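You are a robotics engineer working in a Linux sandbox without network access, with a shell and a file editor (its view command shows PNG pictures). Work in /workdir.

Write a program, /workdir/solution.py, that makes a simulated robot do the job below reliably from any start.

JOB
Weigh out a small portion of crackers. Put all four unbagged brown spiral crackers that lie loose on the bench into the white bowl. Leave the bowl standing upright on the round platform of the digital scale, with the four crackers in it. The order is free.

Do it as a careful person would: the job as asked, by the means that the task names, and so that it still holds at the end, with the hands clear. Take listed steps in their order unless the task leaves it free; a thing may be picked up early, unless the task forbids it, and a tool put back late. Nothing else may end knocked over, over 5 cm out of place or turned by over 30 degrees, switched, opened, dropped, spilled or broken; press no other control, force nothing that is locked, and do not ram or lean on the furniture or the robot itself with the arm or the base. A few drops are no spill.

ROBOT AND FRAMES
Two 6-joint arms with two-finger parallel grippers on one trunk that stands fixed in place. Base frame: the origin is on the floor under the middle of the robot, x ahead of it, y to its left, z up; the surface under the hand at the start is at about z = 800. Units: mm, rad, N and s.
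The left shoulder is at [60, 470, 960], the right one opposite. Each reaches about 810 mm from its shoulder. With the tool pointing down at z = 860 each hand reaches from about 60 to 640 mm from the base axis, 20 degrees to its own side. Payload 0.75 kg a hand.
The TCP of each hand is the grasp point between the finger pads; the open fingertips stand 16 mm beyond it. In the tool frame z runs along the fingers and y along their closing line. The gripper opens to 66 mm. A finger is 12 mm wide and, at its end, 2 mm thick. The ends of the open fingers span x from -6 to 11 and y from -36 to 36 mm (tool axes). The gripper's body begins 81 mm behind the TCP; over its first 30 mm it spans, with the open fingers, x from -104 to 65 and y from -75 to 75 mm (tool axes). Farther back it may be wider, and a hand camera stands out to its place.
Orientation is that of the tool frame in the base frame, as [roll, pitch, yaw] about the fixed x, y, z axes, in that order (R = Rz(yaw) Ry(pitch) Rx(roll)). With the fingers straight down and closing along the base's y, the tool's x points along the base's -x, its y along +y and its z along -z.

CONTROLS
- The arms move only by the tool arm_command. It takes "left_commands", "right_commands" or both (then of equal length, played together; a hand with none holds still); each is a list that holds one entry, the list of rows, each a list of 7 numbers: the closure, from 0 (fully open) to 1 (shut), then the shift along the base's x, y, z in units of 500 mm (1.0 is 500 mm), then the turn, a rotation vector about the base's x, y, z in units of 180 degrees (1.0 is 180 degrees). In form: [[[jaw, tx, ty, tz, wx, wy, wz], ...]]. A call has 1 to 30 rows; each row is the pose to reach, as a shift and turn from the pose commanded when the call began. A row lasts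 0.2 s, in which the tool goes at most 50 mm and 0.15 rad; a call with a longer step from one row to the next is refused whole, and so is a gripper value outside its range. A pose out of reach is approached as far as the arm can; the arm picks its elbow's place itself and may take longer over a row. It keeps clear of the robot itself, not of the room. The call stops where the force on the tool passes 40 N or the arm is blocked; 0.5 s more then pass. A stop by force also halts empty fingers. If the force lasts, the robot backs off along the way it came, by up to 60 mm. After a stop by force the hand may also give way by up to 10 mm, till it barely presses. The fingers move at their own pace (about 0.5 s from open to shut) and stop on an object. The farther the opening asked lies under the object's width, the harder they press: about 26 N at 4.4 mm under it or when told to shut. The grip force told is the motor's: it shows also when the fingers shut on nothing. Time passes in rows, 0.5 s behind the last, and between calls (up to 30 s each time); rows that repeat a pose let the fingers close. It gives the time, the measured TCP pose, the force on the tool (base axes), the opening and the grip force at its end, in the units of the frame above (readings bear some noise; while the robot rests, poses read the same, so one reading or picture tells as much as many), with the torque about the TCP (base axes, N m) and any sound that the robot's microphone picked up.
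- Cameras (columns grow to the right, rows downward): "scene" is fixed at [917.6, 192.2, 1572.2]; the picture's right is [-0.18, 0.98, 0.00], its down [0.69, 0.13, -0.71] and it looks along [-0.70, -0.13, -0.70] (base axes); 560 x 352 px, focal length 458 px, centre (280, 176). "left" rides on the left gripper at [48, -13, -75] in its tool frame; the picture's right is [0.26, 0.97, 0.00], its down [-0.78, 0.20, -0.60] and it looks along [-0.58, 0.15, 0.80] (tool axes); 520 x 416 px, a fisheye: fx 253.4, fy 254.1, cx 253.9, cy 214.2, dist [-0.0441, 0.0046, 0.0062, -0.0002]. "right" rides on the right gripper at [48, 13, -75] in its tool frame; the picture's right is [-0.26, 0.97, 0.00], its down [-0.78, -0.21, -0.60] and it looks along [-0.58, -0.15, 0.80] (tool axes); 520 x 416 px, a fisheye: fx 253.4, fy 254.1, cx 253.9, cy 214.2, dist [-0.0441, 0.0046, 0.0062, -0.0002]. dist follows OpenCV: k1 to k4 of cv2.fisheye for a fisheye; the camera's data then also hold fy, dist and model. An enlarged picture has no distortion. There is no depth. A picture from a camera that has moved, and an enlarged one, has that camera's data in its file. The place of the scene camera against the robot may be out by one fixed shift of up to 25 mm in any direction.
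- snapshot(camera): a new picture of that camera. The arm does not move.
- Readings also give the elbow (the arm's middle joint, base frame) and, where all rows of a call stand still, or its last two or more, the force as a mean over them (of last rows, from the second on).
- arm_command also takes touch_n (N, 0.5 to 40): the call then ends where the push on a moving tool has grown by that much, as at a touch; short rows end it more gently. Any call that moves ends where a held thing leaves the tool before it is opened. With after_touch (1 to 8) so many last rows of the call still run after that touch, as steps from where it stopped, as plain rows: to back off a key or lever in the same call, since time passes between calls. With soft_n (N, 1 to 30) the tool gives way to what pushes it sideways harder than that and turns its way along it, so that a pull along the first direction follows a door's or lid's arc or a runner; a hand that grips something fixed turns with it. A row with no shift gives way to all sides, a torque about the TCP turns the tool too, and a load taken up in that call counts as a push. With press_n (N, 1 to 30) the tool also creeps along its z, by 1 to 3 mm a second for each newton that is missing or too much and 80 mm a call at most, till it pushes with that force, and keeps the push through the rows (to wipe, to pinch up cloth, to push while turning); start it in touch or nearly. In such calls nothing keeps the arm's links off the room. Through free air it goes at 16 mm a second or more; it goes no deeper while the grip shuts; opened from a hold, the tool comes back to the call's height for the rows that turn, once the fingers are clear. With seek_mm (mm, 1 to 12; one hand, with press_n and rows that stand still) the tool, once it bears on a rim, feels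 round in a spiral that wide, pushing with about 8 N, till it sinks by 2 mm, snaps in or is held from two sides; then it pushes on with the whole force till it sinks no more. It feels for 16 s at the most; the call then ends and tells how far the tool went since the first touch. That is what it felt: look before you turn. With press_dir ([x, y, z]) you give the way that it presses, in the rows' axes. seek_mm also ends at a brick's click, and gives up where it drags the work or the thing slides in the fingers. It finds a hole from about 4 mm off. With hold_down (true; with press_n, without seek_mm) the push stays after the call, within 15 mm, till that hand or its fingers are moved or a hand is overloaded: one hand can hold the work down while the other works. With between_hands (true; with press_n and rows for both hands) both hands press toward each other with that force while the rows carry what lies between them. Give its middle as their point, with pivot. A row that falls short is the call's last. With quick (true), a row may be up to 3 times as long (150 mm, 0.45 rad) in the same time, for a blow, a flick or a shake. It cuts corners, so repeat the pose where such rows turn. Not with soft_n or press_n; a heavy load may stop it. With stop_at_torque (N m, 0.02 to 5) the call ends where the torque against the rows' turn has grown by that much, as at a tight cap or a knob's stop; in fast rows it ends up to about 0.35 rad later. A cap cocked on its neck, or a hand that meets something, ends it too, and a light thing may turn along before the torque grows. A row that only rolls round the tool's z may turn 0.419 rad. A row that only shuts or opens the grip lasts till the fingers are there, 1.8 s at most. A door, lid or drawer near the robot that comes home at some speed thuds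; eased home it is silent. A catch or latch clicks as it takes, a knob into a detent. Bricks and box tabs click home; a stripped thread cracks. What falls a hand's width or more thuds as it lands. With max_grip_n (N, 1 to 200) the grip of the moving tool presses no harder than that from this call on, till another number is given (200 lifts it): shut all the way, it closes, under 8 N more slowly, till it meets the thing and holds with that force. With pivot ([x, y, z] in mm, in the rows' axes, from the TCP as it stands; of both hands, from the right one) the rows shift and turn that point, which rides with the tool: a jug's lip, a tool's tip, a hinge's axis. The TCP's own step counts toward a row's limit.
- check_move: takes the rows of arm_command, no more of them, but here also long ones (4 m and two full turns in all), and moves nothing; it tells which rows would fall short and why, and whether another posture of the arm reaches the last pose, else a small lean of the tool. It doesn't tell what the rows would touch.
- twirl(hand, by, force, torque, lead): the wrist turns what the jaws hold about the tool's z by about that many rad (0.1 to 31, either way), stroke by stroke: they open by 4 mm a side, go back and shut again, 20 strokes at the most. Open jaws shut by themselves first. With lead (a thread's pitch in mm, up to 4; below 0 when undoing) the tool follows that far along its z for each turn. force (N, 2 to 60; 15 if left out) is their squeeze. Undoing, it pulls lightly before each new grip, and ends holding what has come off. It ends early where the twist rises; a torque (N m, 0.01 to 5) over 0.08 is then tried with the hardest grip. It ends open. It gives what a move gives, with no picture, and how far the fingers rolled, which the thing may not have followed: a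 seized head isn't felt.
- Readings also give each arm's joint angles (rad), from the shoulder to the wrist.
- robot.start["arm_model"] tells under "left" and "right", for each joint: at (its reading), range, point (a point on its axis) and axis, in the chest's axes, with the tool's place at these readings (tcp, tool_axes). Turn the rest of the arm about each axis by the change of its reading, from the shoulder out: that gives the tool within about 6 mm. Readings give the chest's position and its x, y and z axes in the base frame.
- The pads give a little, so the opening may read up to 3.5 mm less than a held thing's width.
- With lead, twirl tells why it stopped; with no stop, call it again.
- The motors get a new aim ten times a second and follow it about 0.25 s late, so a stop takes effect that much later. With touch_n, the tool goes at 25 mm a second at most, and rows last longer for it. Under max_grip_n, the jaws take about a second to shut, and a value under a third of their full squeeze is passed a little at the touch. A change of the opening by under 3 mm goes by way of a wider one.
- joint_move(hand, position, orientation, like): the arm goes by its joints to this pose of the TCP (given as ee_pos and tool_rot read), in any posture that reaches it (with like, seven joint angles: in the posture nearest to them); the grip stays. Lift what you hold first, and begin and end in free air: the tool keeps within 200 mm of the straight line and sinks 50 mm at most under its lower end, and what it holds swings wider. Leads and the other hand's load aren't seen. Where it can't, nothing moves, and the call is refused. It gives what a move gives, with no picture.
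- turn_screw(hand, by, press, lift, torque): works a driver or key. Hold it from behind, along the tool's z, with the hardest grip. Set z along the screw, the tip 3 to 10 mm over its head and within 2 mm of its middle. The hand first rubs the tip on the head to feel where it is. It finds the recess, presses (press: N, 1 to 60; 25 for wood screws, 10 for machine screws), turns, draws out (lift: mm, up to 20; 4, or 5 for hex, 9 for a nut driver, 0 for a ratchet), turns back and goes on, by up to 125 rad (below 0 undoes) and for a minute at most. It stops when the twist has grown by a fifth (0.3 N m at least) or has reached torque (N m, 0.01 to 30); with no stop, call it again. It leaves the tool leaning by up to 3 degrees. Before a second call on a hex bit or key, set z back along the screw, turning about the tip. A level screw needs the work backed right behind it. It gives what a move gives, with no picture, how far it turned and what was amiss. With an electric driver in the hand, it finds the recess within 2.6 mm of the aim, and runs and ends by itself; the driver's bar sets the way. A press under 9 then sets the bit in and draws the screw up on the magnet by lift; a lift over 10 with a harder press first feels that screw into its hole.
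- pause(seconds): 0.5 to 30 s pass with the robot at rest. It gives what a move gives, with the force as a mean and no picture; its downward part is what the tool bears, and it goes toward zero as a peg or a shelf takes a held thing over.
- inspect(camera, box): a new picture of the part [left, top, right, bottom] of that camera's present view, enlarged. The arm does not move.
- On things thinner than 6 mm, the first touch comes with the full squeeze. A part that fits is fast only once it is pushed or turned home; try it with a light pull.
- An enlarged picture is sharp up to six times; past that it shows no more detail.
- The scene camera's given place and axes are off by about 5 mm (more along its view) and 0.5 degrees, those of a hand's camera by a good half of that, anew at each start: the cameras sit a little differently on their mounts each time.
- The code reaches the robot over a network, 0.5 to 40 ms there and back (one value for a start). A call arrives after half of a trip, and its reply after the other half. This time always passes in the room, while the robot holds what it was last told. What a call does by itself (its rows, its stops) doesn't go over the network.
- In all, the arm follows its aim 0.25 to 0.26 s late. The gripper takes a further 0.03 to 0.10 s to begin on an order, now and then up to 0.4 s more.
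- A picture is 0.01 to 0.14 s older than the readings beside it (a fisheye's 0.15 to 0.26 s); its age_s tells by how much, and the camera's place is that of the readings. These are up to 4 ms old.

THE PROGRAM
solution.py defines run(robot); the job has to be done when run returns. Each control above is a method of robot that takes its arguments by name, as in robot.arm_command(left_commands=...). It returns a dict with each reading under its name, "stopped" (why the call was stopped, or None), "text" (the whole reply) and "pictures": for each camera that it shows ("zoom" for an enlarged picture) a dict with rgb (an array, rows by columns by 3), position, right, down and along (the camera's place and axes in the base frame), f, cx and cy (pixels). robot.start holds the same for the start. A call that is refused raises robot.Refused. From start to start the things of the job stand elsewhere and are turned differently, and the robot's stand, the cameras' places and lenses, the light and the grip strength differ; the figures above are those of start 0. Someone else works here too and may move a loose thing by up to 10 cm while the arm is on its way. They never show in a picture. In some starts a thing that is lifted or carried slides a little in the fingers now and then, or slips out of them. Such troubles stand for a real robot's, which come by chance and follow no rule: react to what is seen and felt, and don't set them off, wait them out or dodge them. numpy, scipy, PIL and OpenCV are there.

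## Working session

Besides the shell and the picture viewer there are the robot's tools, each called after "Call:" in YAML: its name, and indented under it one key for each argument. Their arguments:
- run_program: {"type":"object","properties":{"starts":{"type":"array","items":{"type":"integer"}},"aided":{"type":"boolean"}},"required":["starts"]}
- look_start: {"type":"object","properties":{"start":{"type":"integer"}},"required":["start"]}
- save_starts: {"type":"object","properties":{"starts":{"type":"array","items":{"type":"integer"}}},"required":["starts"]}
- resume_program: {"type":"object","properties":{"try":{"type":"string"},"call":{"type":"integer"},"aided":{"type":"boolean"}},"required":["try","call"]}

Start 0 reads:
time_s: 0.0
left_ee_pos: [316.5, 159.8, 1042.8]
left_tool_rot: [3.133, -0.007, 3.141]
left_wrist_force: [1.2, 0.5, 0.1]
left_ft_torque: [0.0, -0.03, 0.0]
left_finger_gap: 66.0
left_finger_force: 0.0
left_joint angles: [0.88, 0.154, 0.0, 1.433, 0.0, 1.567, 0.878]
left_elbow: [127.0, 389.0, 1247.1]
right_ee_pos: [276.8, -86.7, 1085.0]
right_tool_rot: [-3.131, -0.007, -3.142]
right_wrist_force: [-1.2, 0.6, 0.0]
right_ft_torque: [-0.04, 0.02, -0.02]
right_finger_gap: 66.0
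right_finger_force: 0.0
right_joint angles: [1.056, 0.309, 0.0, 1.07, 0.002, 1.775, 1.054]
right_elbow: [133.0, -341.1, 1227.8]
chest position: [-0.0, 0.0, 959.8]
chest axes: [[1.0, 0.0, 0.0], [0.0, 1.0, 0.0], [0.0, 0.0, 1.0]]
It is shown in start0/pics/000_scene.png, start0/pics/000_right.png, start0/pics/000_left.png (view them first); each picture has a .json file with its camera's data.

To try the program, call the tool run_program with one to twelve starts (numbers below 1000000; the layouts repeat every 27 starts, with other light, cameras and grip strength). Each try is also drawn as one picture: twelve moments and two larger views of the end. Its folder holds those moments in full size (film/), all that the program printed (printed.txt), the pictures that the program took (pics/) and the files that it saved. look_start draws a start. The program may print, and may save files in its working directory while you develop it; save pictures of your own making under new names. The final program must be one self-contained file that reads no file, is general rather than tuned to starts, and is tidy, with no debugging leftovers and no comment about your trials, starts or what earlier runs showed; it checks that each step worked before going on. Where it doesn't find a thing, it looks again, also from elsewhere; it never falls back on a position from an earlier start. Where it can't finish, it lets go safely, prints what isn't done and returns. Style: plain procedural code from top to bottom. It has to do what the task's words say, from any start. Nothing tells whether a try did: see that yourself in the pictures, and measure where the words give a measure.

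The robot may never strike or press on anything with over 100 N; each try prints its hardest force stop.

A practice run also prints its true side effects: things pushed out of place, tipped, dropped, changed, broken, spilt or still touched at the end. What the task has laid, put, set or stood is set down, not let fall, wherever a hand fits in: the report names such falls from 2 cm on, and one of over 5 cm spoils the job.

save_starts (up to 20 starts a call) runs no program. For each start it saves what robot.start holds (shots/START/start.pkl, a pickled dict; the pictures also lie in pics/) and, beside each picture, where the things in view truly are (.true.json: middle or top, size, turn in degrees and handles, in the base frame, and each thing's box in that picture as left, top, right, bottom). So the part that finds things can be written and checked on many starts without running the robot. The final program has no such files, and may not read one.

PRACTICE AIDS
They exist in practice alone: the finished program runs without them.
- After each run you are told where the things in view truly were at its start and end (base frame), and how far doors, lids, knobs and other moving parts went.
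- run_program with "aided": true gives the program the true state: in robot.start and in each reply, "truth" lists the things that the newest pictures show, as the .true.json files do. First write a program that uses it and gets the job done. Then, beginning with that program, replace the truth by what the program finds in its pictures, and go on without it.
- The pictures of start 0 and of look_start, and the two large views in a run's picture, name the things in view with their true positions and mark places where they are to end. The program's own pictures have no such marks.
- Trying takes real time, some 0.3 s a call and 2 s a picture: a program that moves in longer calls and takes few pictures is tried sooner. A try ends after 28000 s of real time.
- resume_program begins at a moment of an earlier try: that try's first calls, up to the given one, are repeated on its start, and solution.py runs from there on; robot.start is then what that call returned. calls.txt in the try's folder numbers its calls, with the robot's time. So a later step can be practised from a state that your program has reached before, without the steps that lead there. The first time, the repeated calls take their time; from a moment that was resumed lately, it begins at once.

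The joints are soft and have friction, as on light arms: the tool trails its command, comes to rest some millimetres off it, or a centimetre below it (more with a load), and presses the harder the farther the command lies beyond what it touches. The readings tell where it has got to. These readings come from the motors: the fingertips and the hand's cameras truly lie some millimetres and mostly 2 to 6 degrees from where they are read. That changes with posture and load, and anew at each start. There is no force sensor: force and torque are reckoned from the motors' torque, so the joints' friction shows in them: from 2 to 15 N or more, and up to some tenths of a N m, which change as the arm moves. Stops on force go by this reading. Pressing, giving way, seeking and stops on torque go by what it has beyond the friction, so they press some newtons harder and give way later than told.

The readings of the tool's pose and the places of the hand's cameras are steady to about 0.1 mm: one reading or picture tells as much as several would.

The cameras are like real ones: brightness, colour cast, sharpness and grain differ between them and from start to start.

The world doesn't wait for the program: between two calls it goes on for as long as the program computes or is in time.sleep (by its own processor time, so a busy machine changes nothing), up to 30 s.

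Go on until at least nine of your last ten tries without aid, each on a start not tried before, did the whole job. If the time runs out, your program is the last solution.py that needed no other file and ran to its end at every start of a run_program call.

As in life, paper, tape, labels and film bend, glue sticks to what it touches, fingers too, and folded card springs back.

```bash
cd /workdir; ls -laR . | head -50; cat start0/pics/*.json; nproc; python3 -c "import cv2, scipy, numpy; print(cv2.__version__, scipy.__version__, numpy.__version__)"
```

```text
.:
total 16
drwxr-xr-x  4 agent agent 4096 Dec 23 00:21 .
drwxr-xr-x 22 root  root  4096 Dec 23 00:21 ..
drwxr-xr-x  2 agent agent 4096 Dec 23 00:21 pics
drwxr-xr-x  3 agent agent 4096 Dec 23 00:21 start0

./pics:
total 8
drwxr-xr-x 2 agent agent 4096 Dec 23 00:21 .
drwxr-xr-x 4 agent agent 4096 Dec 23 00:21 ..

./start0:
total 12
drwxr-xr-x 3 agent agent 4096 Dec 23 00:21 .
drwxr-xr-x 4 agent agent 4096 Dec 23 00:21 ..
drwxr-xr-x 2 agent agent 4096 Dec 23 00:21 pics

./start0/pics:
total 868
drwxr-xr-x 2 agent agent   4096 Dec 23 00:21 .
drwxr-xr-x 3 agent agent   4096 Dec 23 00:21 ..
-rw-r--r-- 1 agent agent    270 Jan  1  1970 000_left.json
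-rw-r--r-- 1 agent agent 263444 Jan  1  1970 000_left.png
-rw-r--r-- 1 agent agent    275 Jan  1  1970 000_right.json
-rw-r--r-- 1 agent agent 344856 Jan  1  1970 000_right.png
-rw-r--r-- 1 agent agent    196 Jan  1  1970 000_scene.json
-rw-r--r-- 1 agent agent 251504 Jan  1  1970 000_scene.png
{"position": [268.3, 146.2, 1117.5], "right": [-0.2555, 0.9667, 0.01], "down": [0.7806, 0.2002, 0.592], "along": [0.5703, 0.1591, -0.8058], "f": 253.4, "cx": 253.9, "cy": 214.2, "fy": 254.1, "dist": [-0.0441, 0.0046, 0.0062, -0.0002], "model": "fisheye", "age_s": 0.215}{"position": [229.2, -73.4, 1159.7], "right": [0.2557, 0.9667, -0.0116], "down": [0.7796, -0.1991, 0.5939], "along": [0.5718, -0.1609, -0.8045], "f": 253.4, "cx": 253.9, "cy": 214.2, "fy": 254.1, "dist": [-0.0441, 0.0046, 0.0062, -0.0002], "model": "fisheye", "age_s": 0.213}{"position": [917.6, 192.2, 1572.2], "right": [-0.1808, 0.9835, 0.0], "down": [0.6902, 0.1269, -0.7124], "along": [-0.7007, -0.1288, -0.7017], "f": 457.6, "cx": 280.0, "cy": 176.0, "age_s": 0.044}2
4.12.0 1.16.1 2.3.5
```

View /workdir/start0/pics/000_scene.png

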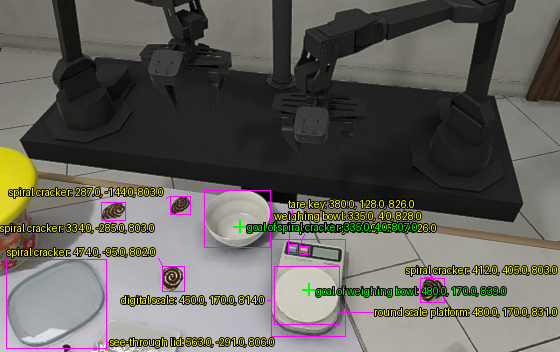

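View /workdir/start0/pics/000_right.png

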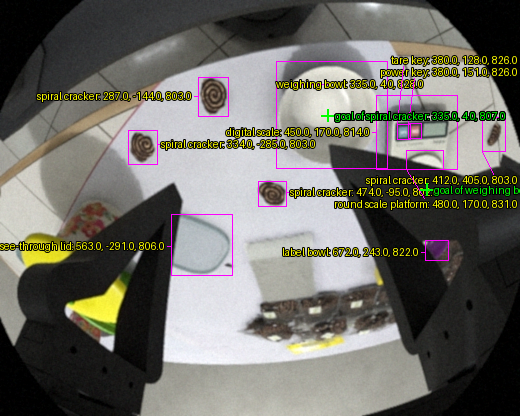

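View /workdir/start0/pics/000_left.png

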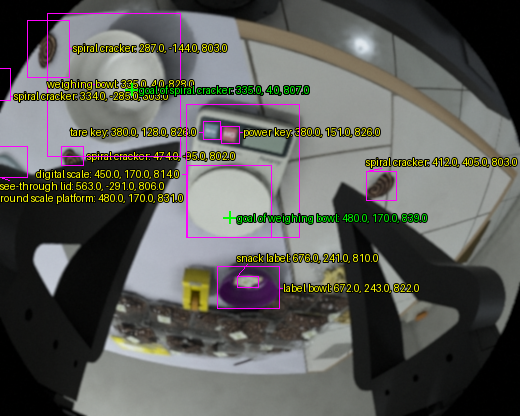

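Call:
save_starts:
  starts: [0,1,2,3,4,5,6,7,8,9,10,11,12,13,14,15,16,17,18,19]

```text
shots/0: start.pkl, pics/000_scene.true.json, pics/000_right.true.json, pics/000_left.true.json
shots/1: start.pkl, pics/000_scene.true.json, pics/000_right.true.json, pics/000_left.true.json
shots/2: start.pkl, pics/000_scene.true.json, pics/000_right.true.json, pics/000_left.true.json
shots/3: start.pkl, pics/000_scene.true.json, pics/000_right.true.json, pics/000_left.true.json
shots/4: start.pkl, pics/000_scene.true.json, pics/000_right.true.json, pics/000_left.true.json
shots/5: start.pkl, pics/000_scene.true.json, pics/000_right.true.json, pics/000_left.true.json
shots/6: start.pkl, pics/000_scene.true.json, pics/000_right.true.json, pics/000_left.true.json
shots/7: start.pkl, pics/000_scene.true.json, pics/000_right.true.json, pics/000_left.true.json
shots/8: start.pkl, pics/000_scene.true.json, pics/000_right.true.json, pics/000_left.true.json
shots/9: start.pkl, pics/000_scene.true.json, pics/000_right.true.json, pics/000_left.true.json
shots/10: start.pkl, pics/000_scene.true.json, pics/000_right.true.json, pics/000_left.true.json
shots/11: start.pkl, pics/000_scene.true.json, pics/000_right.true.json, pics/000_left.true.json
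shots/12: start.pkl, pics/000_scene.true.json, pics/000_right.true.json, pics/000_left.true.json
shots/13: start.pkl, pics/000_scene.true.json, pics/000_right.true.json, pics/000_left.true.json
shots/14: start.pkl, pics/000_scene.true.json, pics/000_right.true.json, pics/000_left.true.json
shots/15: start.pkl, pics/000_scene.true.json, pics/000_right.true.json, pics/000_left.true.json
shots/16: start.pkl, pics/000_scene.true.json, pics/000_right.true.json, pics/000_left.true.json
shots/17: start.pkl, pics/000_scene.true.json, pics/000_right.true.json, pics/000_left.true.json
shots/18: start.pkl, pics/000_scene.true.json, pics/000_right.true.json, pics/000_left.true.json
shots/19: start.pkl, pics/000_scene.true.json, pics/000_right.true.json, pics/000_left.true.json
```

Call:
save_starts:
  starts: [20,21,22,23,24,25,26,27,28,29,30,31,32,33,34,35,36,37,38,39]

```text
shots/20: start.pkl, pics/000_scene.true.json, pics/000_right.true.json, pics/000_left.true.json
shots/21: start.pkl, pics/000_scene.true.json, pics/000_right.true.json, pics/000_left.true.json
shots/22: start.pkl, pics/000_scene.true.json, pics/000_right.true.json, pics/000_left.true.json
shots/23: start.pkl, pics/000_scene.true.json, pics/000_right.true.json, pics/000_left.true.json
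shots/24: start.pkl, pics/000_scene.true.json, pics/000_right.true.json, pics/000_left.true.json
shots/25: start.pkl, pics/000_scene.true.json, pics/000_right.true.json, pics/000_left.true.json
shots/26: start.pkl, pics/000_scene.true.json, pics/000_right.true.json, pics/000_left.true.json
shots/27: start.pkl, pics/000_scene.true.json, pics/000_right.true.json, pics/000_left.true.json
shots/28: start.pkl, pics/000_scene.true.json, pics/000_right.true.json, pics/000_left.true.json
shots/29: start.pkl, pics/000_scene.true.json, pics/000_right.true.json, pics/000_left.true.json
shots/30: start.pkl, pics/000_scene.true.json, pics/000_right.true.json, pics/000_left.true.json
shots/31: start.pkl, pics/000_scene.true.json, pics/000_right.true.json, pics/000_left.true.json
shots/32: start.pkl, pics/000_scene.true.json, pics/000_right.true.json, pics/000_left.true.json
shots/33: start.pkl, pics/000_scene.true.json, pics/000_right.true.json, pics/000_left.true.json
shots/34: start.pkl, pics/000_scene.true.json, pics/000_right.true.json, pics/000_left.true.json
shots/35: start.pkl, pics/000_scene.true.json, pics/000_right.true.json, pics/000_left.true.json
shots/36: start.pkl, pics/000_scene.true.json, pics/000_right.true.json, pics/000_left.true.json
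shots/37: start.pkl, pics/000_scene.true.json, pics/000_right.true.json, pics/000_left.true.json
shots/38: start.pkl, pics/000_scene.true.json, pics/000_right.true.json, pics/000_left.true.json
shots/39: start.pkl, pics/000_scene.true.json, pics/000_right.true.json, pics/000_left.true.json
```

```bash
cd /workdir; ls -R shots/0; cat shots/0/pics/000_scene.true.json; echo; cat shots/0/pics/000_right.true.json; echo; python3 -c "
import pickle,pprint
s=pickle.load(open('shots/0/start.pkl','rb'))
for k,v in s.items():
    if k=='pictures':
        for c,p in v.items(): print(c,{a:(b if a!='rgb' else b.shape) for a,b in p.items()})
    else: print(k,repr(v))
"
```

```text
shots/0:
pics
start.pkl

shots/0/pics:
000_left.json
000_left.png
000_left.true.json
000_right.json
000_right.png
000_right.true.json
000_scene.json
000_scene.png
000_scene.true.json
{"time_s": 0.0, "things": [{"name": "spiral cracker", "centre": [474.0, -95.0, 802.0], "size": [57.0, 41.0, 5.0], "yaw": -157.0, "tilt": 0, "foot_top_z": [800.0, 805.0], "box": [162, 266, 184, 291]}, {"name": "weighing bowl", "centre": [335.0, 4.0, 828.0], "size": [136.0, 136.0, 57.0], "yaw": 20.0, "tilt": 0, "foot_top_z": [800.0, 857.0], "box": [204, 190, 270, 247]}, {"name": "spiral cracker", "centre": [287.0, -144.0, 803.0], "size": [58.0, 37.0, 5.0], "yaw": 173.0, "tilt": 0, "foot_top_z": [800.0, 805.0], "box": [170, 196, 190, 214]}, {"name": "spiral cracker", "centre": [334.0, -285.0, 803.0], "size": [55.0, 44.0, 5.0], "yaw": -28.0, "tilt": 0, "foot_top_z": [800.0, 805.0], "box": [101, 202, 125, 220]}, {"name": "spiral cracker", "centre": [412.0, 405.0, 803.0], "size": [58.0, 40.0, 6.0], "yaw": -31.0, "tilt": 0, "foot_top_z": [800.0, 806.0], "box": [420, 278, 444, 302]}, {"name": "round scale platform", "centre": [480.0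, 170.0, 831.0], "size": [117.0, 117.0, 9.0], "yaw": -90.0, "tilt": 0, "foot_top_z": [827.0, 836.0], "box": [274, 266, 339, 324]}, {"name": "power key", "centre": [380.0, 151.0, 826.0], "handles": [[380.0, 151.0, 828.0]], "moves": "slides", "axis": [0.0, 0.0, -1.0], "now": -0.0, "shut_open": [0.0, 2.0], "box": [299, 246, 309, 254]}, {"name": "tare key", "centre": [380.0, 128.0, 826.0], "handles": [[380.0, 128.0, 828.0]], "moves": "slides", "axis": [0.0, 0.0, -1.0], "now": -0.0, "shut_open": [0.0, 2.0], "box": [288, 244, 297, 253]}, {"name": "digital scale", "centre": [450.0, 170.0, 814.0], "size": [124.0, 190.0, 29.0], "yaw": -90.0, "tilt": 0, "foot_top_z": [800.0, 829.0], "box": [271, 239, 345, 336]}, {"name": "label bowl", "centre": [672.0, 243.0, 822.0], "size": [117.0, 117.0, 44.0], "yaw": -90.0, "tilt": 0, "foot_top_z": [800.0, 844.0]}, {"name": "snack label", "centre": [676.0, 241.0, 810.0], "size": [32.0, 32.0, 0.0], "yaw": -112.0, "tilt": 0, "foot_top_z": [810.0, 810.0]}, {"name": "see-through lid", "centre": [563.0, -291.0, 806.0], "size": [161.0, 161.0, 13.0], "yaw": -42.0, "tilt": 0, "foot_top_z": [800.0, 813.0], "box": [6, 259, 106, 348]}]}
{"time_s": 0.0, "things": [{"name": "spiral cracker", "centre": [474.0, -95.0, 802.0], "size": [57.0, 41.0, 5.0], "yaw": -157.0, "tilt": 0, "foot_top_z": [800.0, 805.0], "box": [258, 181, 286, 206]}, {"name": "weighing bowl", "centre": [335.0, 4.0, 828.0], "size": [136.0, 136.0, 57.0], "yaw": 20.0, "tilt": 0, "foot_top_z": [800.0, 857.0], "box": [276, 61, 387, 168]}, {"name": "spiral cracker", "centre": [287.0, -144.0, 803.0], "size": [58.0, 37.0, 5.0], "yaw": 173.0, "tilt": 0, "foot_top_z": [800.0, 805.0], "box": [198, 77, 228, 116]}, {"name": "spiral cracker", "centre": [334.0, -285.0, 803.0], "size": [55.0, 44.0, 5.0],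 "yaw": -28.0, "tilt": 0, "foot_top_z": [800.0, 805.0], "box": [128, 130, 157, 164]}, {"name": "spiral cracker", "centre": [412.0, 405.0, 803.0], "size": [58.0, 40.0, 6.0], "yaw": -31.0, "tilt": 0, "foot_top_z": [800.0, 806.0], "box": [482, 117, 505, 151]}, {"name": "round scale platform", "centre": [480.0, 170.0, 831.0], "size": [117.0, 117.0, 9.0], "yaw": -90.0, "tilt": 0, "foot_top_z": [827.0, 836.0], "box": [406, 150, 443, 169]}, {"name": "power key", "centre": [380.0, 151.0, 826.0], "handles": [[380.0, 151.0, 828.0]], "moves": "slides", "axis": [0.0, 0.0, -1.0], "now": -0.0, "shut_open": [0.0, 2.0], "box": [408, 123, 421, 138]}, {"name": "tare key", "centre": [380.0, 128.0, 826.0], "handles": [[380.0, 128.0, 828.0]], "moves": "slides", "axis": [0.0, 0.0, -1.0], "now": -0.0, "shut_open": [0.0, 2.0], "box": [397, 124, 410, 139]}, {"name": "digital scale", "centre": [450.0, 170.0, 814.0], "size": [124.0, 190.0, 29.0], "yaw": -90.0, "tilt": 0, "foot_top_z": [800.0, 829.0], "box": [376, 95, 457, 169]}, {"name": "label bowl", "centre": [672.0, 243.0, 822.0], "size": [117.0, 117.0, 44.0], "yaw": -90.0, "tilt": 0, "foot_top_z": [800.0, 844.0], "box": [425, 240, 448, 260]}, {"name": "snack label", "centre": [676.0, 241.0, 810.0], "size": [32.0, 32.0, 0.0], "yaw": -112.0, "tilt": 0, "foot_top_z": [810.0, 810.0]}, {"name": "see-through lid", "centre": [563.0, -291.0, 806.0], "size": [161.0, 161.0, 13.0], "yaw": -42.0, "tilt": 0, "foot_top_z": [800.0, 813.0], "box": [171, 214, 232, 275]}]}
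stopped None
text 'time_s: 0.0\nleft_ee_pos: [316.5, 159.8, 1042.8]\nleft_tool_rot: [3.133, -0.007, 3.141]\nleft_wrist_force: [1.2, 0.5, 0.1]\nleft_ft_torque: [0.0, -0.03, 0.0]\nleft_finger_gap: 66.0\nleft_finger_force: 0.0\nleft_joint angles: [0.88, 0.154, 0.0, 1.433, 0.0, 1.567, 0.878]\nleft_elbow: [127.0, 389.0, 1247.1]\nright_ee_pos: [276.8, -86.7, 1085.0]\nright_tool_rot: [-3.131, -0.007, -3.142]\nright_wrist_force: [-1.2, 0.6, 0.0]\nright_ft_torque: [-0.04, 0.02, -0.02]\nright_finger_gap: 66.0\nright_finger_force: 0.0\nright_joint angles: [1.056, 0.309, 0.0, 1.07, 0.002, 1.775, 1.054]\nright_elbow: [133.0, -341.1, 1227.8]\nchest position: [-0.0, 0.0, 959.8]\nchest axes: [[1.0, 0.0, 0.0], [0.0, 1.0, 0.0], [0.0, 0.0, 1.0]]'
time_s 0.0
left_ee_pos [316.5, 159.8, 1042.8]
left_tool_rot [3.133, -0.007, 3.141]
left_wrist_force [1.2, 0.5, 0.1]
left_ft_torque [0.0, -0.03, 0.0]
left_finger_gap 66.0
left_finger_force 0.0
left_joint angles [0.88, 0.154, 0.0, 1.433, 0.0, 1.567, 0.878]
left_elbow [127.0, 389.0, 1247.1]
right_ee_pos [276.8, -86.7, 1085.0]
right_tool_rot [-3.131, -0.007, -3.142]
right_wrist_force [-1.2, 0.6, 0.0]
right_ft_torque [-0.04, 0.02, -0.02]
right_finger_gap 66.0
right_finger_force 0.0
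right_joint angles [1.056, 0.309, 0.0, 1.07, 0.002, 1.775, 1.054]
right_elbow [133.0, -341.1, 1227.8]
chest position [-0.0, 0.0, 959.8]
chest axes [[1.0, 0.0, 0.0], [0.0, 1.0, 0.0], [0.0, 0.0, 1.0]]
scene {'position': array([ 917.6,  192.2, 1572.2]), 'right': array([-0.1808,  0.9835,  0.    ]), 'down': array([ 0.6902,  0.1269, -0.7124]), 'along': array([-0.7007, -0.1288, -0.7017]), 'f': 457.6, 'cx': 280.0, 'cy': 176.0, 'age_s': 0.044, 'rgb': (352, 560, 3)}
right {'position': array([ 229.2,  -73.4, 1159.7]), 'right': array([ 0.2557,  0.9667, -0.0116]), 'down': array([ 0.7796, -0.1991,  0.5939]), 'along': array([ 0.5718, -0.1609, -0.8045]), 'f': 253.4, 'cx': 253.9, 'cy': 214.2, 'fy': 254.1, 'dist': array([-0.0441,  0.0046,  0.0062, -0.0002]), 'model': 'fisheye', 'age_s': 0.213, 'rgb': (416, 520, 3)}
left {'position': array([ 268.3,  146.2, 1117.5]), 'right': array([-0.2555,  0.9667,  0.01  ]), 'down': array([0.7806, 0.2002, 0.592 ]), 'along': array([ 0.5703,  0.1591, -0.8058]), 'f': 253.4, 'cx': 253.9, 'cy': 214.2, 'fy': 254.1, 'dist': array([-0.0441,  0.0046,  0.0062, -0.0002]), 'model': 'fisheye', 'age_s': 0.215, 'rgb': (416, 520, 3)}
arm_model {'left': {'at': [0.88, 0.15376, 0.00017, 1.43257, 0.00087, 1.56748, 0.8786], 'range': [[-3.05433, 3.05433], [-1.81514, 1.22173], [0.0, 0.0], [0.03491, 3.10669], [-3.05433, 3.05433], [-1.8326, 2.19911], [-3.05433, 3.05433]], 'point': [[60.0, 470.0, -48.0], [60.0, 470.0, 0.0], [60.0, 470.0, 0.0], [126.8, 389.2, 287.3], [254.2, 235.1, 284.2], [317.9, 158.0, 282.7], [317.0, 159.0, 177.9]], 'axis': [[0.0, 0.0, -1.0], [0.7708, 0.6371, 0.0], [0.0, 0.0, 0.0], [0.7708, 0.6371, 0.0], [-0.6371, 0.7707, 0.0156], [0.7707, 0.6371, -0.0008], [0.0085, -0.009, 0.9999]], 'slides': [False, False, False, False, False, False, False], 'tcp': [316.3, 159.8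, 82.9], 'tool_axes': [[-1.0, 0.0006, 0.0077], [0.0007, 1.0, 0.009], [-0.0077, 0.009, -0.9999]]}, 'right': {'at': [1.05523, 0.30927, 0.0, 1.07006, 0.0014, 1.7743, 1.05435], 'range': [[-3.05433, 3.05433], [-1.81514, 1.22173], [0.0, 0.0], [0.03491, 3.10669], [-3.05433, 3.05433], [-1.8326, 2.19911], [-3.05433, 3.05433]], 'point': [[60.0, -470.0, -48.1], [60.0, -470.0, 0.0], [60.0, -470.0, 0.0], [133.0, -341.2, 267.6], [229.8, -170.4, 305.7], [278.2, -85.0, 324.8], [277.5, -86.0, 220.0]], 'axis': [[0.0, 0.0, 1.0], [-0.87, 0.493, 0.0], [0.0, 0.0, 0.0], [-0.87, 0.493, 0.0], [0.484, 0.8541, 0.1903], [-0.8701, 0.4928, 0.0013], [-0.007, -0.0097, -0.9999]], 'slides': [False, False, False, False, False, False, False], 'tcp': [276.9, -86.9, 125.0], 'tool_axes': [[-1.0, -0.0003, 0.0062], [-0.0004, 1.0, -0.0097], [-0.0062, -0.0097, -0.9999]]}}
```

```bash
cd /workdir; mkdir -p dev; cat > dev/common.py <<'E'
import pickle, json, numpy as np, cv2
def load(s):
    return pickle.load(open(f'/workdir/shots/{s}/start.pkl','rb'))
def truth(s):
    out=[];seen=set()
    for c in ('scene','right','left'):
        for t in json.load(open(f'/workdir/shots/{s}/pics/000_{c}.true.json'))['things']:
            k=(t['name'],tuple(t['centre']))
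            if k not in seen: seen.add(k); out.append(t)
    return out
E
cd dev; python3 -c "
from common import *
for s in range(40):
    T=truth(s); st=load(s)
    print(s, st['left_ee_pos'], st['right_ee_pos'], st['pictures']['scene']['position'], st['pictures']['scene']['f'], st['chest position'])
    for t in sorted(T,key=lambda t:t['name']):
        if 'size' in t and t['name'] not in ('snack label',): print('   ',t['name'],t['centre'],t['size'],t['yaw'],t['tilt'],t['foot_top_z'])
" > /tmp/all.txt; head -150 /tmp/all.txt
python3 -c "
from common import *
for k in range(3):
    ims=[load(s)['pictures']['scene']['rgb'] for s in range(9*k,9*k+9)]
    im=np.vstack([np.hstack(ims[i*3:i*3+3]) for i in range(3)])
    cv2.imwrite(f'/tmp/sc{k}.png',im[...,::-1])
"
```

```text
0 [316.5, 159.8, 1042.8] [276.8, -86.7, 1085.0] [ 917.6  192.2 1572.2] 457.6 [-0.0, 0.0, 959.8]
    digital scale [450.0, 170.0, 814.0] [124.0, 190.0, 29.0] -90.0 0 [800.0, 829.0]
    label bowl [672.0, 243.0, 822.0] [117.0, 117.0, 44.0] -90.0 0 [800.0, 844.0]
    round scale platform [480.0, 170.0, 831.0] [117.0, 117.0, 9.0] -90.0 0 [827.0, 836.0]
    see-through lid [563.0, -291.0, 806.0] [161.0, 161.0, 13.0] -42.0 0 [800.0, 813.0]
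    spiral cracker [474.0, -95.0, 802.0] [57.0, 41.0, 5.0] -157.0 0 [800.0, 805.0]
    spiral cracker [287.0, -144.0, 803.0] [58.0, 37.0, 5.0] 173.0 0 [800.0, 805.0]
    spiral cracker [334.0, -285.0, 803.0] [55.0, 44.0, 5.0] -28.0 0 [800.0, 805.0]
    spiral cracker [412.0, 405.0, 803.0] [58.0, 40.0, 6.0] -31.0 0 [800.0, 806.0]
    weighing bowl [335.0, 4.0, 828.0] [136.0, 136.0, 57.0] 20.0 0 [800.0, 857.0]
1 [317.3, 158.2, 1043.4] [326.7, -137.4, 1043.0] [ 919.2  293.4 1529.5] 462.5 [0.1, 0.1, 960.1]
    bucket lid [522.0, -472.0, 981.0] [259.0, 259.0, 42.0] -90.0 0 [960.0, 1002.0]
    cracker crumb [695.0, -226.0, 803.0] [21.0, 17.0, 7.0] -90.0 3 [799.0, 807.0]
    digital scale [500.0, 170.0, 814.0] [124.0, 190.0, 29.0] -90.0 0 [800.0, 829.0]
    round flowered jar [519.0, -468.0, 886.0] [172.0, 172.0, 172.0] 110.0 0 [800.0, 972.0]
    round scale platform [530.0, 170.0, 831.0] [117.0, 117.0, 9.0] -90.0 0 [827.0, 836.0]
    see-through lid [613.0, -291.0, 806.0] [161.0, 161.0, 13.0] -42.0 0 [800.0, 813.0]
    spiral cracker [525.0, -125.0, 802.0] [57.0, 41.0, 5.0] 176.0 0 [800.0, 805.0]
    spiral cracker [392.0, -117.0, 803.0] [58.0, 37.0, 5.0] 159.0 0 [800.0, 805.0]
    spiral cracker [441.0, -199.0, 803.0] [55.0, 44.0, 5.0] 43.0 0 [800.0, 805.0]
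    spiral cracker [381.0, 353.0, 803.0] [58.0, 40.0, 6.0] 67.0 0 [800.0, 806.0]
    weighing bowl [445.0, 10.0, 828.0] [136.0, 136.0, 57.0] -164.0 0 [800.0, 857.0]
2 [268.7, 109.3, 1083.6] [262.0, -123.6, 1091.6] [ 753.5  419.3 1580.4] 418.6 [0.1, 0.1, 960.0]
    bucket lid [472.0, -472.0, 981.0] [259.0, 259.0, 42.0] -90.0 0 [960.0, 1002.0]
    digital scale [450.0, 170.0, 814.0] [124.0, 190.0, 29.0] -90.0 0 [800.0, 829.0]
    round scale platform [480.0, 170.0, 831.0] [117.0, 117.0, 9.0] -90.0 0 [827.0, 836.0]
    spiral cracker [499.0, -81.0, 802.0] [57.0, 41.0, 5.0] 158.0 0 [800.0, 805.0]
    spiral cracker [305.0, -169.0, 803.0] [58.0, 37.0, 5.0] -36.0 0 [800.0, 805.0]
    spiral cracker [318.0, -259.0, 803.0] [55.0, 44.0, 5.0] 76.0 0 [800.0, 805.0]
    spiral cracker [467.0, 345.0, 803.0] [58.0, 40.0, 6.0] -56.0 0 [800.0, 806.0]
    weighing bowl [319.0, 4.0, 828.0] [136.0, 136.0, 57.0] 71.0 0 [800.0, 857.0]
3 [288.4, 30.2, 1072.2] [301.9, -290.4, 1138.0] [ 926.4 -423.1 1525.7] 433.3 [0.2, -0.1, 960.0]
    bucket lid [472.0, -622.0, 981.0] [259.0, 259.0, 42.0] -90.0 0 [960.0, 1002.0]
    digital scale [450.0, 20.0, 814.0] [124.0, 190.0, 29.0] -90.0 0 [800.0, 829.0]
    round scale platform [480.0, 20.0, 831.0] [117.0, 117.0, 9.0] -90.0 0 [827.0, 836.0]
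    see-through lid [563.0, -441.0, 806.0] [161.0, 161.0, 13.0] -42.0 0 [800.0, 813.0]
    spiral cracker [440.0, -279.0, 802.0] [57.0, 41.0, 5.0] -50.0 0 [800.0, 805.0]
    spiral cracker [274.0, -313.0, 803.0] [58.0, 37.0, 5.0] -21.0 0 [800.0, 805.0]
    spiral cracker [404.0, -429.0, 803.0] [55.0, 44.0, 5.0] 60.0 0 [800.0, 805.0]
    spiral cracker [387.0, 264.0, 803.0] [58.0, 40.0, 6.0] 0.0 0 [800.0, 806.0]
    weighing bowl [330.0, -148.0, 828.0] [136.0, 136.0, 57.0] 176.0 0 [800.0, 857.0]
4 [272.0, 102.0, 1080.2] [366.6, -202.7, 1043.1] [1038.1  206.1 1409.7] 483.6 [-0.1, 0.0, 960.0]
    bucket lid [472.0, -472.0, 981.0] [259.0, 259.0, 42.0] -90.0 0 [960.0, 1002.0]
    digital scale [450.0, 170.0, 814.0] [124.0, 190.0, 29.0] -90.0 0 [800.0, 829.0]
    round flowered jar [469.0, -468.0, 886.0] [172.0, 172.0, 172.0] 110.0 0 [800.0, 972.0]
    round scale platform [480.0, 170.0, 831.0] [117.0, 117.0, 9.0] -90.0 0 [827.0, 836.0]
    see-through lid [563.0, -291.0, 806.0] [161.0, 161.0, 13.0] -42.0 0 [800.0, 813.0]
    spiral cracker [467.0, -99.0, 802.0] [57.0, 41.0, 5.0] -127.0 0 [800.0, 805.0]
    spiral cracker [314.0, -245.0, 803.0] [58.0, 37.0, 5.0] -104.0 0 [800.0, 805.0]
    spiral cracker [385.0, -175.0, 803.0] [55.0, 44.0, 5.0] -173.0 0 [800.0, 805.0]
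    spiral cracker [454.0, 416.0, 803.0] [58.0, 40.0, 6.0] 52.0 0 [800.0, 806.0]
    weighing bowl [332.0, -54.0, 828.0] [136.0, 136.0, 57.0] 95.0 0 [800.0, 857.0]
    zip bag bundle [697.0, -109.0, 806.0] [138.0, 230.0, 12.0] -91.0 0 [800.0, 812.0]
5 [346.5, 74.3, 1042.2] [317.1, -158.5, 1085.2] [ 792.6  259.2 1529.2] 432.9 [0.1, 0.1, 960.1]
    bucket lid [472.0, -522.0, 981.0] [259.0, 259.0, 42.0] -90.0 0 [960.0, 1002.0]
    digital scale [450.0, 120.0, 814.0] [124.0, 190.0, 29.0] -90.0 0 [800.0, 829.0]
    label bowl [673.0, 193.0, 822.0] [117.0, 117.0, 44.0] -90.0 0 [800.0, 844.0]
    round flowered jar [469.0, -518.0, 886.0] [172.0, 172.0, 172.0] 110.0 0 [800.0, 972.0]
    round scale platform [480.0, 120.0, 831.0] [117.0, 117.0, 9.0] -90.0 0 [827.0, 836.0]
    see-through lid [563.0, -341.0, 806.0] [161.0, 161.0, 13.0] -42.0 0 [800.0, 813.0]
    spiral cracker [467.0, -174.0, 802.0] [57.0, 41.0, 5.0] 75.0 0 [800.0, 805.0]
    spiral cracker [378.0, -205.0, 803.0] [58.0, 37.0, 5.0] 94.0 0 [800.0, 805.0]
    spiral cracker [277.0, -222.0, 803.0] [55.0, 44.0, 5.0] 172.0 0 [800.0, 805.0]
    spiral cracker [431.0, 238.0, 803.0] [58.0, 40.0, 6.0] 92.0 0 [800.0, 806.0]
    tape dispenser [723.0, 94.0, 822.0] [52.0, 107.0, 45.0] -86.0 0 [800.0, 845.0]
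    weighing bowl [425.0, -46.0, 828.0] [136.0, 136.0, 57.0] 95.0 0 [800.0, 857.0]
6 [261.3, 126.9, 1073.0] [332.1, -122.3, 1042.4] [ 971.1 -152.2 1385.7] 457.8 [0.0, 0.1, 960.2]
    bucket lid [472.0, -472.0, 981.0] [259.0, 259.0, 42.0] -90.0 0 [960.0, 1002.0]
    digital scale [450.0, 170.0, 814.0] [124.0, 190.0, 29.0] -90.0 0 [800.0, 829.0]
    round flowered jar [469.0, -468.0, 886.0] [172.0, 172.0, 172.0] 110.0 0 [800.0, 972.0]
    round scale platform [480.0, 170.0, 831.0] [117.0, 117.0, 9.0] -90.0 0 [827.0, 836.0]
    see-through lid [563.0, -291.0, 806.0] [161.0, 161.0, 13.0] -42.0 0 [800.0, 813.0]
    spiral cracker [490.0, -3.0, 802.0] [57.0, 41.0, 5.0] -116.0 0 [800.0, 805.0]
    spiral cracker [266.0, -125.0, 803.0] [58.0, 37.0, 5.0] -65.0 0 [800.0, 805.0]
    spiral cracker [278.0, -218.0, 803.0] [55.0, 44.0, 5.0] 53.0 0 [800.0, 805.0]
    spiral cracker [355.0, 346.0, 803.0] [58.0, 40.0, 6.0] -103.0 0 [800.0, 806.0]
    weighing bowl [360.0, 0.0, 828.0] [136.0, 136.0, 57.0] -90.0 0 [800.0, 857.0]
    zip bag bundle [697.0, -109.0, 806.0] [138.0, 230.0, 12.0] -91.0 0 [800.0, 812.0]
7 [344.4, 83.4, 1041.3] [297.2, -193.2, 1114.8] [ 659.4 -593.3 1499.6] 384.4 [0.1, -0.1, 960.0]
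    bucket lid [472.0, -572.0, 981.0] [259.0, 259.0, 42.0] -90.0 0 [960.0, 1002.0]
    cheese stick bag [601.0, 334.0, 813.0] [126.0, 127.0, 26.0] 132.0 0 [800.0, 826.0]
    digital scale [450.0, 70.0, 814.0] [124.0, 190.0, 29.0] -90.0 0 [800.0, 829.0]
    label backing [676.0, 141.0, 810.0] [36.0, 36.0, 0.0] -112.0 0 [810.0, 810.0]
    label bowl [672.0, 143.0, 822.0] [117.0, 117.0, 44.0] -90.0 0 [800.0, 844.0]
    round scale platform [480.0, 70.0, 831.0] [117.0, 117.0, 9.0] -90.0 0 [827.0, 836.0]
    spiral cracker [480.0, -175.0, 802.0] [57.0, 41.0, 5.0] 166.0 0 [800.0, 805.0]
    spiral cracker [446.0, -236.0, 803.0] [58.0, 37.0, 5.0] 8.0 0 [800.0, 805.0]
    spiral cracker [357.0, -333.0, 803.0] [55.0, 44.0, 5.0] 25.0 0 [800.0, 805.0]
    spiral cracker [308.0, 272.0, 803.0] [58.0, 40.0, 6.0] -132.0 0 [800.0, 806.0]
    tape dispenser [723.0, 44.0, 822.0] [52.0, 107.0, 45.0] -86.0 0 [800.0, 845.0]
    weighing bowl [339.0, -89.0, 828.0] [136.0, 136.0, 57.0] -107.0 0 [800.0, 857.0]
8 [338.2, 105.7, 1042.0] [313.0, -165.8, 1093.5] [ 927.6   71.1 1470.2] 443.2 [-0.0, 0.2, 960.0]
    bucket lid [472.0, -472.0, 981.0] [259.0, 259.0, 42.0] -90.0 0 [960.0, 1002.0]
    digital scale [450.0, 170.0, 814.0] [124.0, 190.0, 29.0] -90.0 0 [800.0, 829.0]
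    label bowl [673.0, 243.0, 822.0] [117.0, 117.0, 44.0] -90.0 0 [800.0, 844.0]
    round flowered jar [469.0, -468.0, 886.0] [172.0, 172.0, 172.0] 110.0 0 [800.0, 972.0]
    round scale platform [480.0, 170.0, 831.0] [117.0, 117.0, 9.0] -90.0 0 [827.0, 836.0]
    see-through lid [563.0, -291.0, 806.0] [161.0, 161.0, 13.0] -42.0 0 [800.0, 813.0]
    spiral cracker [479.0, -139.0, 802.0] [57.0, 41.0, 5.0] -90.0 0 [800.0, 805.0]
    spiral cracker [305.0, -162.0, 803.0] [58.0, 37.0, 5.0] 108.0 0 [800.0, 805.0]
    spiral cracker [391.0, -242.0, 803.0] [55.0, 44.0, 5.0] 104.0 0 [800.0, 805.0]
    spiral cracker [322.0, 274.0, 803.0] [58.0, 40.0, 6.0] -160.0 0 [800.0, 806.0]
    tape dispenser [723.0, 144.0, 822.0] [52.0, 107.0, 45.0] -86.0 0 [800.0, 845.0]
    weighing bowl [373.0, -7.0, 828.0] [136.0, 136.0, 57.0] 65.0 0 [800.0, 857.0]
9 [321.0, 150.1, 1042.9] [260.5, -126.9, 1098.1] [1056.3  -21.1 1426.1] 480.6 [0.1, 0.1, 960.0]
    cheese stick bag [601.0, 384.0, 813.0] [126.0, 127.0, 26.0] 132.0 0 [800.0, 826.0]
    digital scale [450.0, 120.0, 814.0] [124.0, 190.0, 29.0] -90.0 0 [800.0, 829.0]
    label bowl [672.0, 193.0, 822.0] [117.0, 117.0, 44.0] -90.0 0 [800.0, 844.0]
    round scale platform [480.0, 120.0, 831.0] [117.0, 117.0, 9.0] -90.0 0 [827.0, 836.0]
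    spiral cracker [467.0, -104.0, 802.0] [57.0, 41.0, 5.0] -169.0 0 [800.0, 805.0]
    spiral cracker [379.0, -152.0, 803.0] [58.0, 37.0, 5.0] -2.0 0 [800.0, 805.0]
    spiral cracker [389.0, -304.0, 803.0] [55.0, 44.0, 5.0] -79.0 0 [800.0, 805.0]
    spiral cracker [473.0, 375.0, 803.0] [58.0, 40.0, 6.0] -81.0 0 [800.0, 806.0]
    weighing bowl [345.0, -32.0, 828.0] [136.0, 136.0, 57.0] 4.0 0 [800.0, 857.0]
10 [334.4, 116.3, 1042.3] [311.3, -170.9, 1116.2] [ 869.7  544.4 1447.2] 451.4 [-0.1, -0.0, 959.8]
    bucket lid [472.0, -472.0, 981.0] [259.0, 259.0, 42.0] -90.0 0 [960.0, 1002.0]
    digital scale [450.0, 170.0, 814.0] [124.0, 190.0, 29.0] -90.0 0 [800.0, 829.0]
    label bowl [672.0, 243.0, 822.0] [117.0, 117.0, 44.0] -90.0 0 [800.0, 844.0]
    round flowered jar [469.0, -468.0, 886.0] [172.0, 172.0, 172.0] 110.0 0 [800.0, 972.0]
    round scale platform [480.0, 170.0, 831.0] [117.0, 117.0, 9.0] -90.0 0 [827.0, 836.0]
    see-through lid [563.0, -291.0, 806.0] [161.0, 161.0, 13.0] -42.0 0 [800.0, 813.0]
    spiral cracker [479.0, -139.0, 802.0] [57.0, 41.0, 5.0] -90.0 0 [800.0, 805.0]
    spiral cracker [300.0, -251.0, 803.0] [58.0, 37.0, 5.0] -173.0 0 [800.0, 805.0]
    spiral cracker [397.0, -290.0, 803.0] [55.0, 44.0, 5.0] -54.0 0 [800.0, 805.0]
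    spiral cracker [401.0, 402.0, 803.0] [58.0, 40.0, 6.0] 122.0 0 [800.0, 806.0]
    tape dispenser [723.0, 144.0, 822.0] [52.0, 107.0, 45.0] -86.0 0 [800.0, 845.0]
    weighing bowl [360.0, -56.0, 828.0] [136.0, 136.0, 57.0] 74.0 0 [800.0, 857.0]
11 [286.4, 46.0, 1041.0] [345.4, -236.5, 1097.5] [ 803.  -246.5 1602.9] 450.6 [-0.1, -0.1, 959.9]
    bucket lid [422.0, -522.0, 981.0] [259.0, 259.0, 42.0] -90.0 0 [960.0, 1002.0]
    digital scale [400.0, 120.0, 814.0] [124.0, 190.0, 29.0] -90.0 0 [800.0, 829.0]
    label bowl [623.0, 193.0, 822.0] [117.0, 117.0, 44.0] -90.0 0 [800.0, 844.0]
    round flowered jar [419.0, -518.0, 886.0] [172.0, 172.0, 172.0] 110.0 0 [800.0, 972.0]
    round scale platform [430.0, 120.0, 831.0] [117.0, 117.0, 9.0] -90.0 0 [827.0, 836.0]
    see-through lid [513.0, -341.0, 806.0] [161.0, 161.0, 13.0] -42.0 0 [800.0, 813.0]
    spiral cracker [451.0, -126.0, 802.0] [57.0, 41.0, 5.0] -167.0 0 [800.0, 805.0]
    spiral cracker [271.0, -257.0, 803.0] [58.0, 37.0, 5.0] -164.0 0 [800.0, 805.0]
    spiral cracker [333.0, -321.0, 803.0] [55.0, 44.0, 5.0] 3.0 0 [800.0, 805.0]
    spiral cracker [392.0, 364.0, 803.0] [58.0, 40.0, 6.0] -148.0 0 [800.0, 806.0]
    weighing bowl [314.0, -98.0, 828.0] [136.0, 136.0, 57.0] 25.0 0 [800.0, 857.0]
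    zip bag bundle [647.0, -159.0, 806.0] [138.0, 230.0, 12.0] -91.0 0 [800.0, 812.0]
12 [281.3, 72.2, 1073.0] [365.3, -203.9, 1043.3] [ 770.2  367.3 1551.9] 483.6 [-0.1, 0.1, 960.1]
    bucket lid [422.0, -522.0, 981.0] [259.0, 259.0, 42.0] -90.0 0 [960.0, 1002.0]
    cracker crumb [595.0, -276.0, 803.0] [21.0, 17.0, 7.0] -90.0 3 [799.0, 807.0]
    digital scale [400.0, 120.0, 814.0] [124.0, 190.0, 29.0] -90.0 0 [800.0, 829.0]
    round flowered jar [419.0, -518.0, 886.0] [172.0, 172.0, 172.0] 110.0 0 [800.0, 972.0]
    round scale platform [430.0, 120.0, 831.0] [117.0, 117.0, 9.0] -90.0 0 [827.0, 836.0]
    see-through lid [513.0, -341.0, 806.0] [161.0, 161.0, 13.0] -42.0 0 [800.0, 813.0]
    spiral cracker [399.0, -177.0, 802.0] [57.0, 41.0, 5.0] -160.0 0 [800.0, 805.0]
    spiral cracker [224.0, -225.0, 803.0] [58.0, 37.0, 5.0] -122.0 0 [800.0, 805.0]
    spiral cracker [322.0, -294.0, 803.0] [55.0, 44.0, 5.0] 124.0 0 [800.0, 805.0]
```

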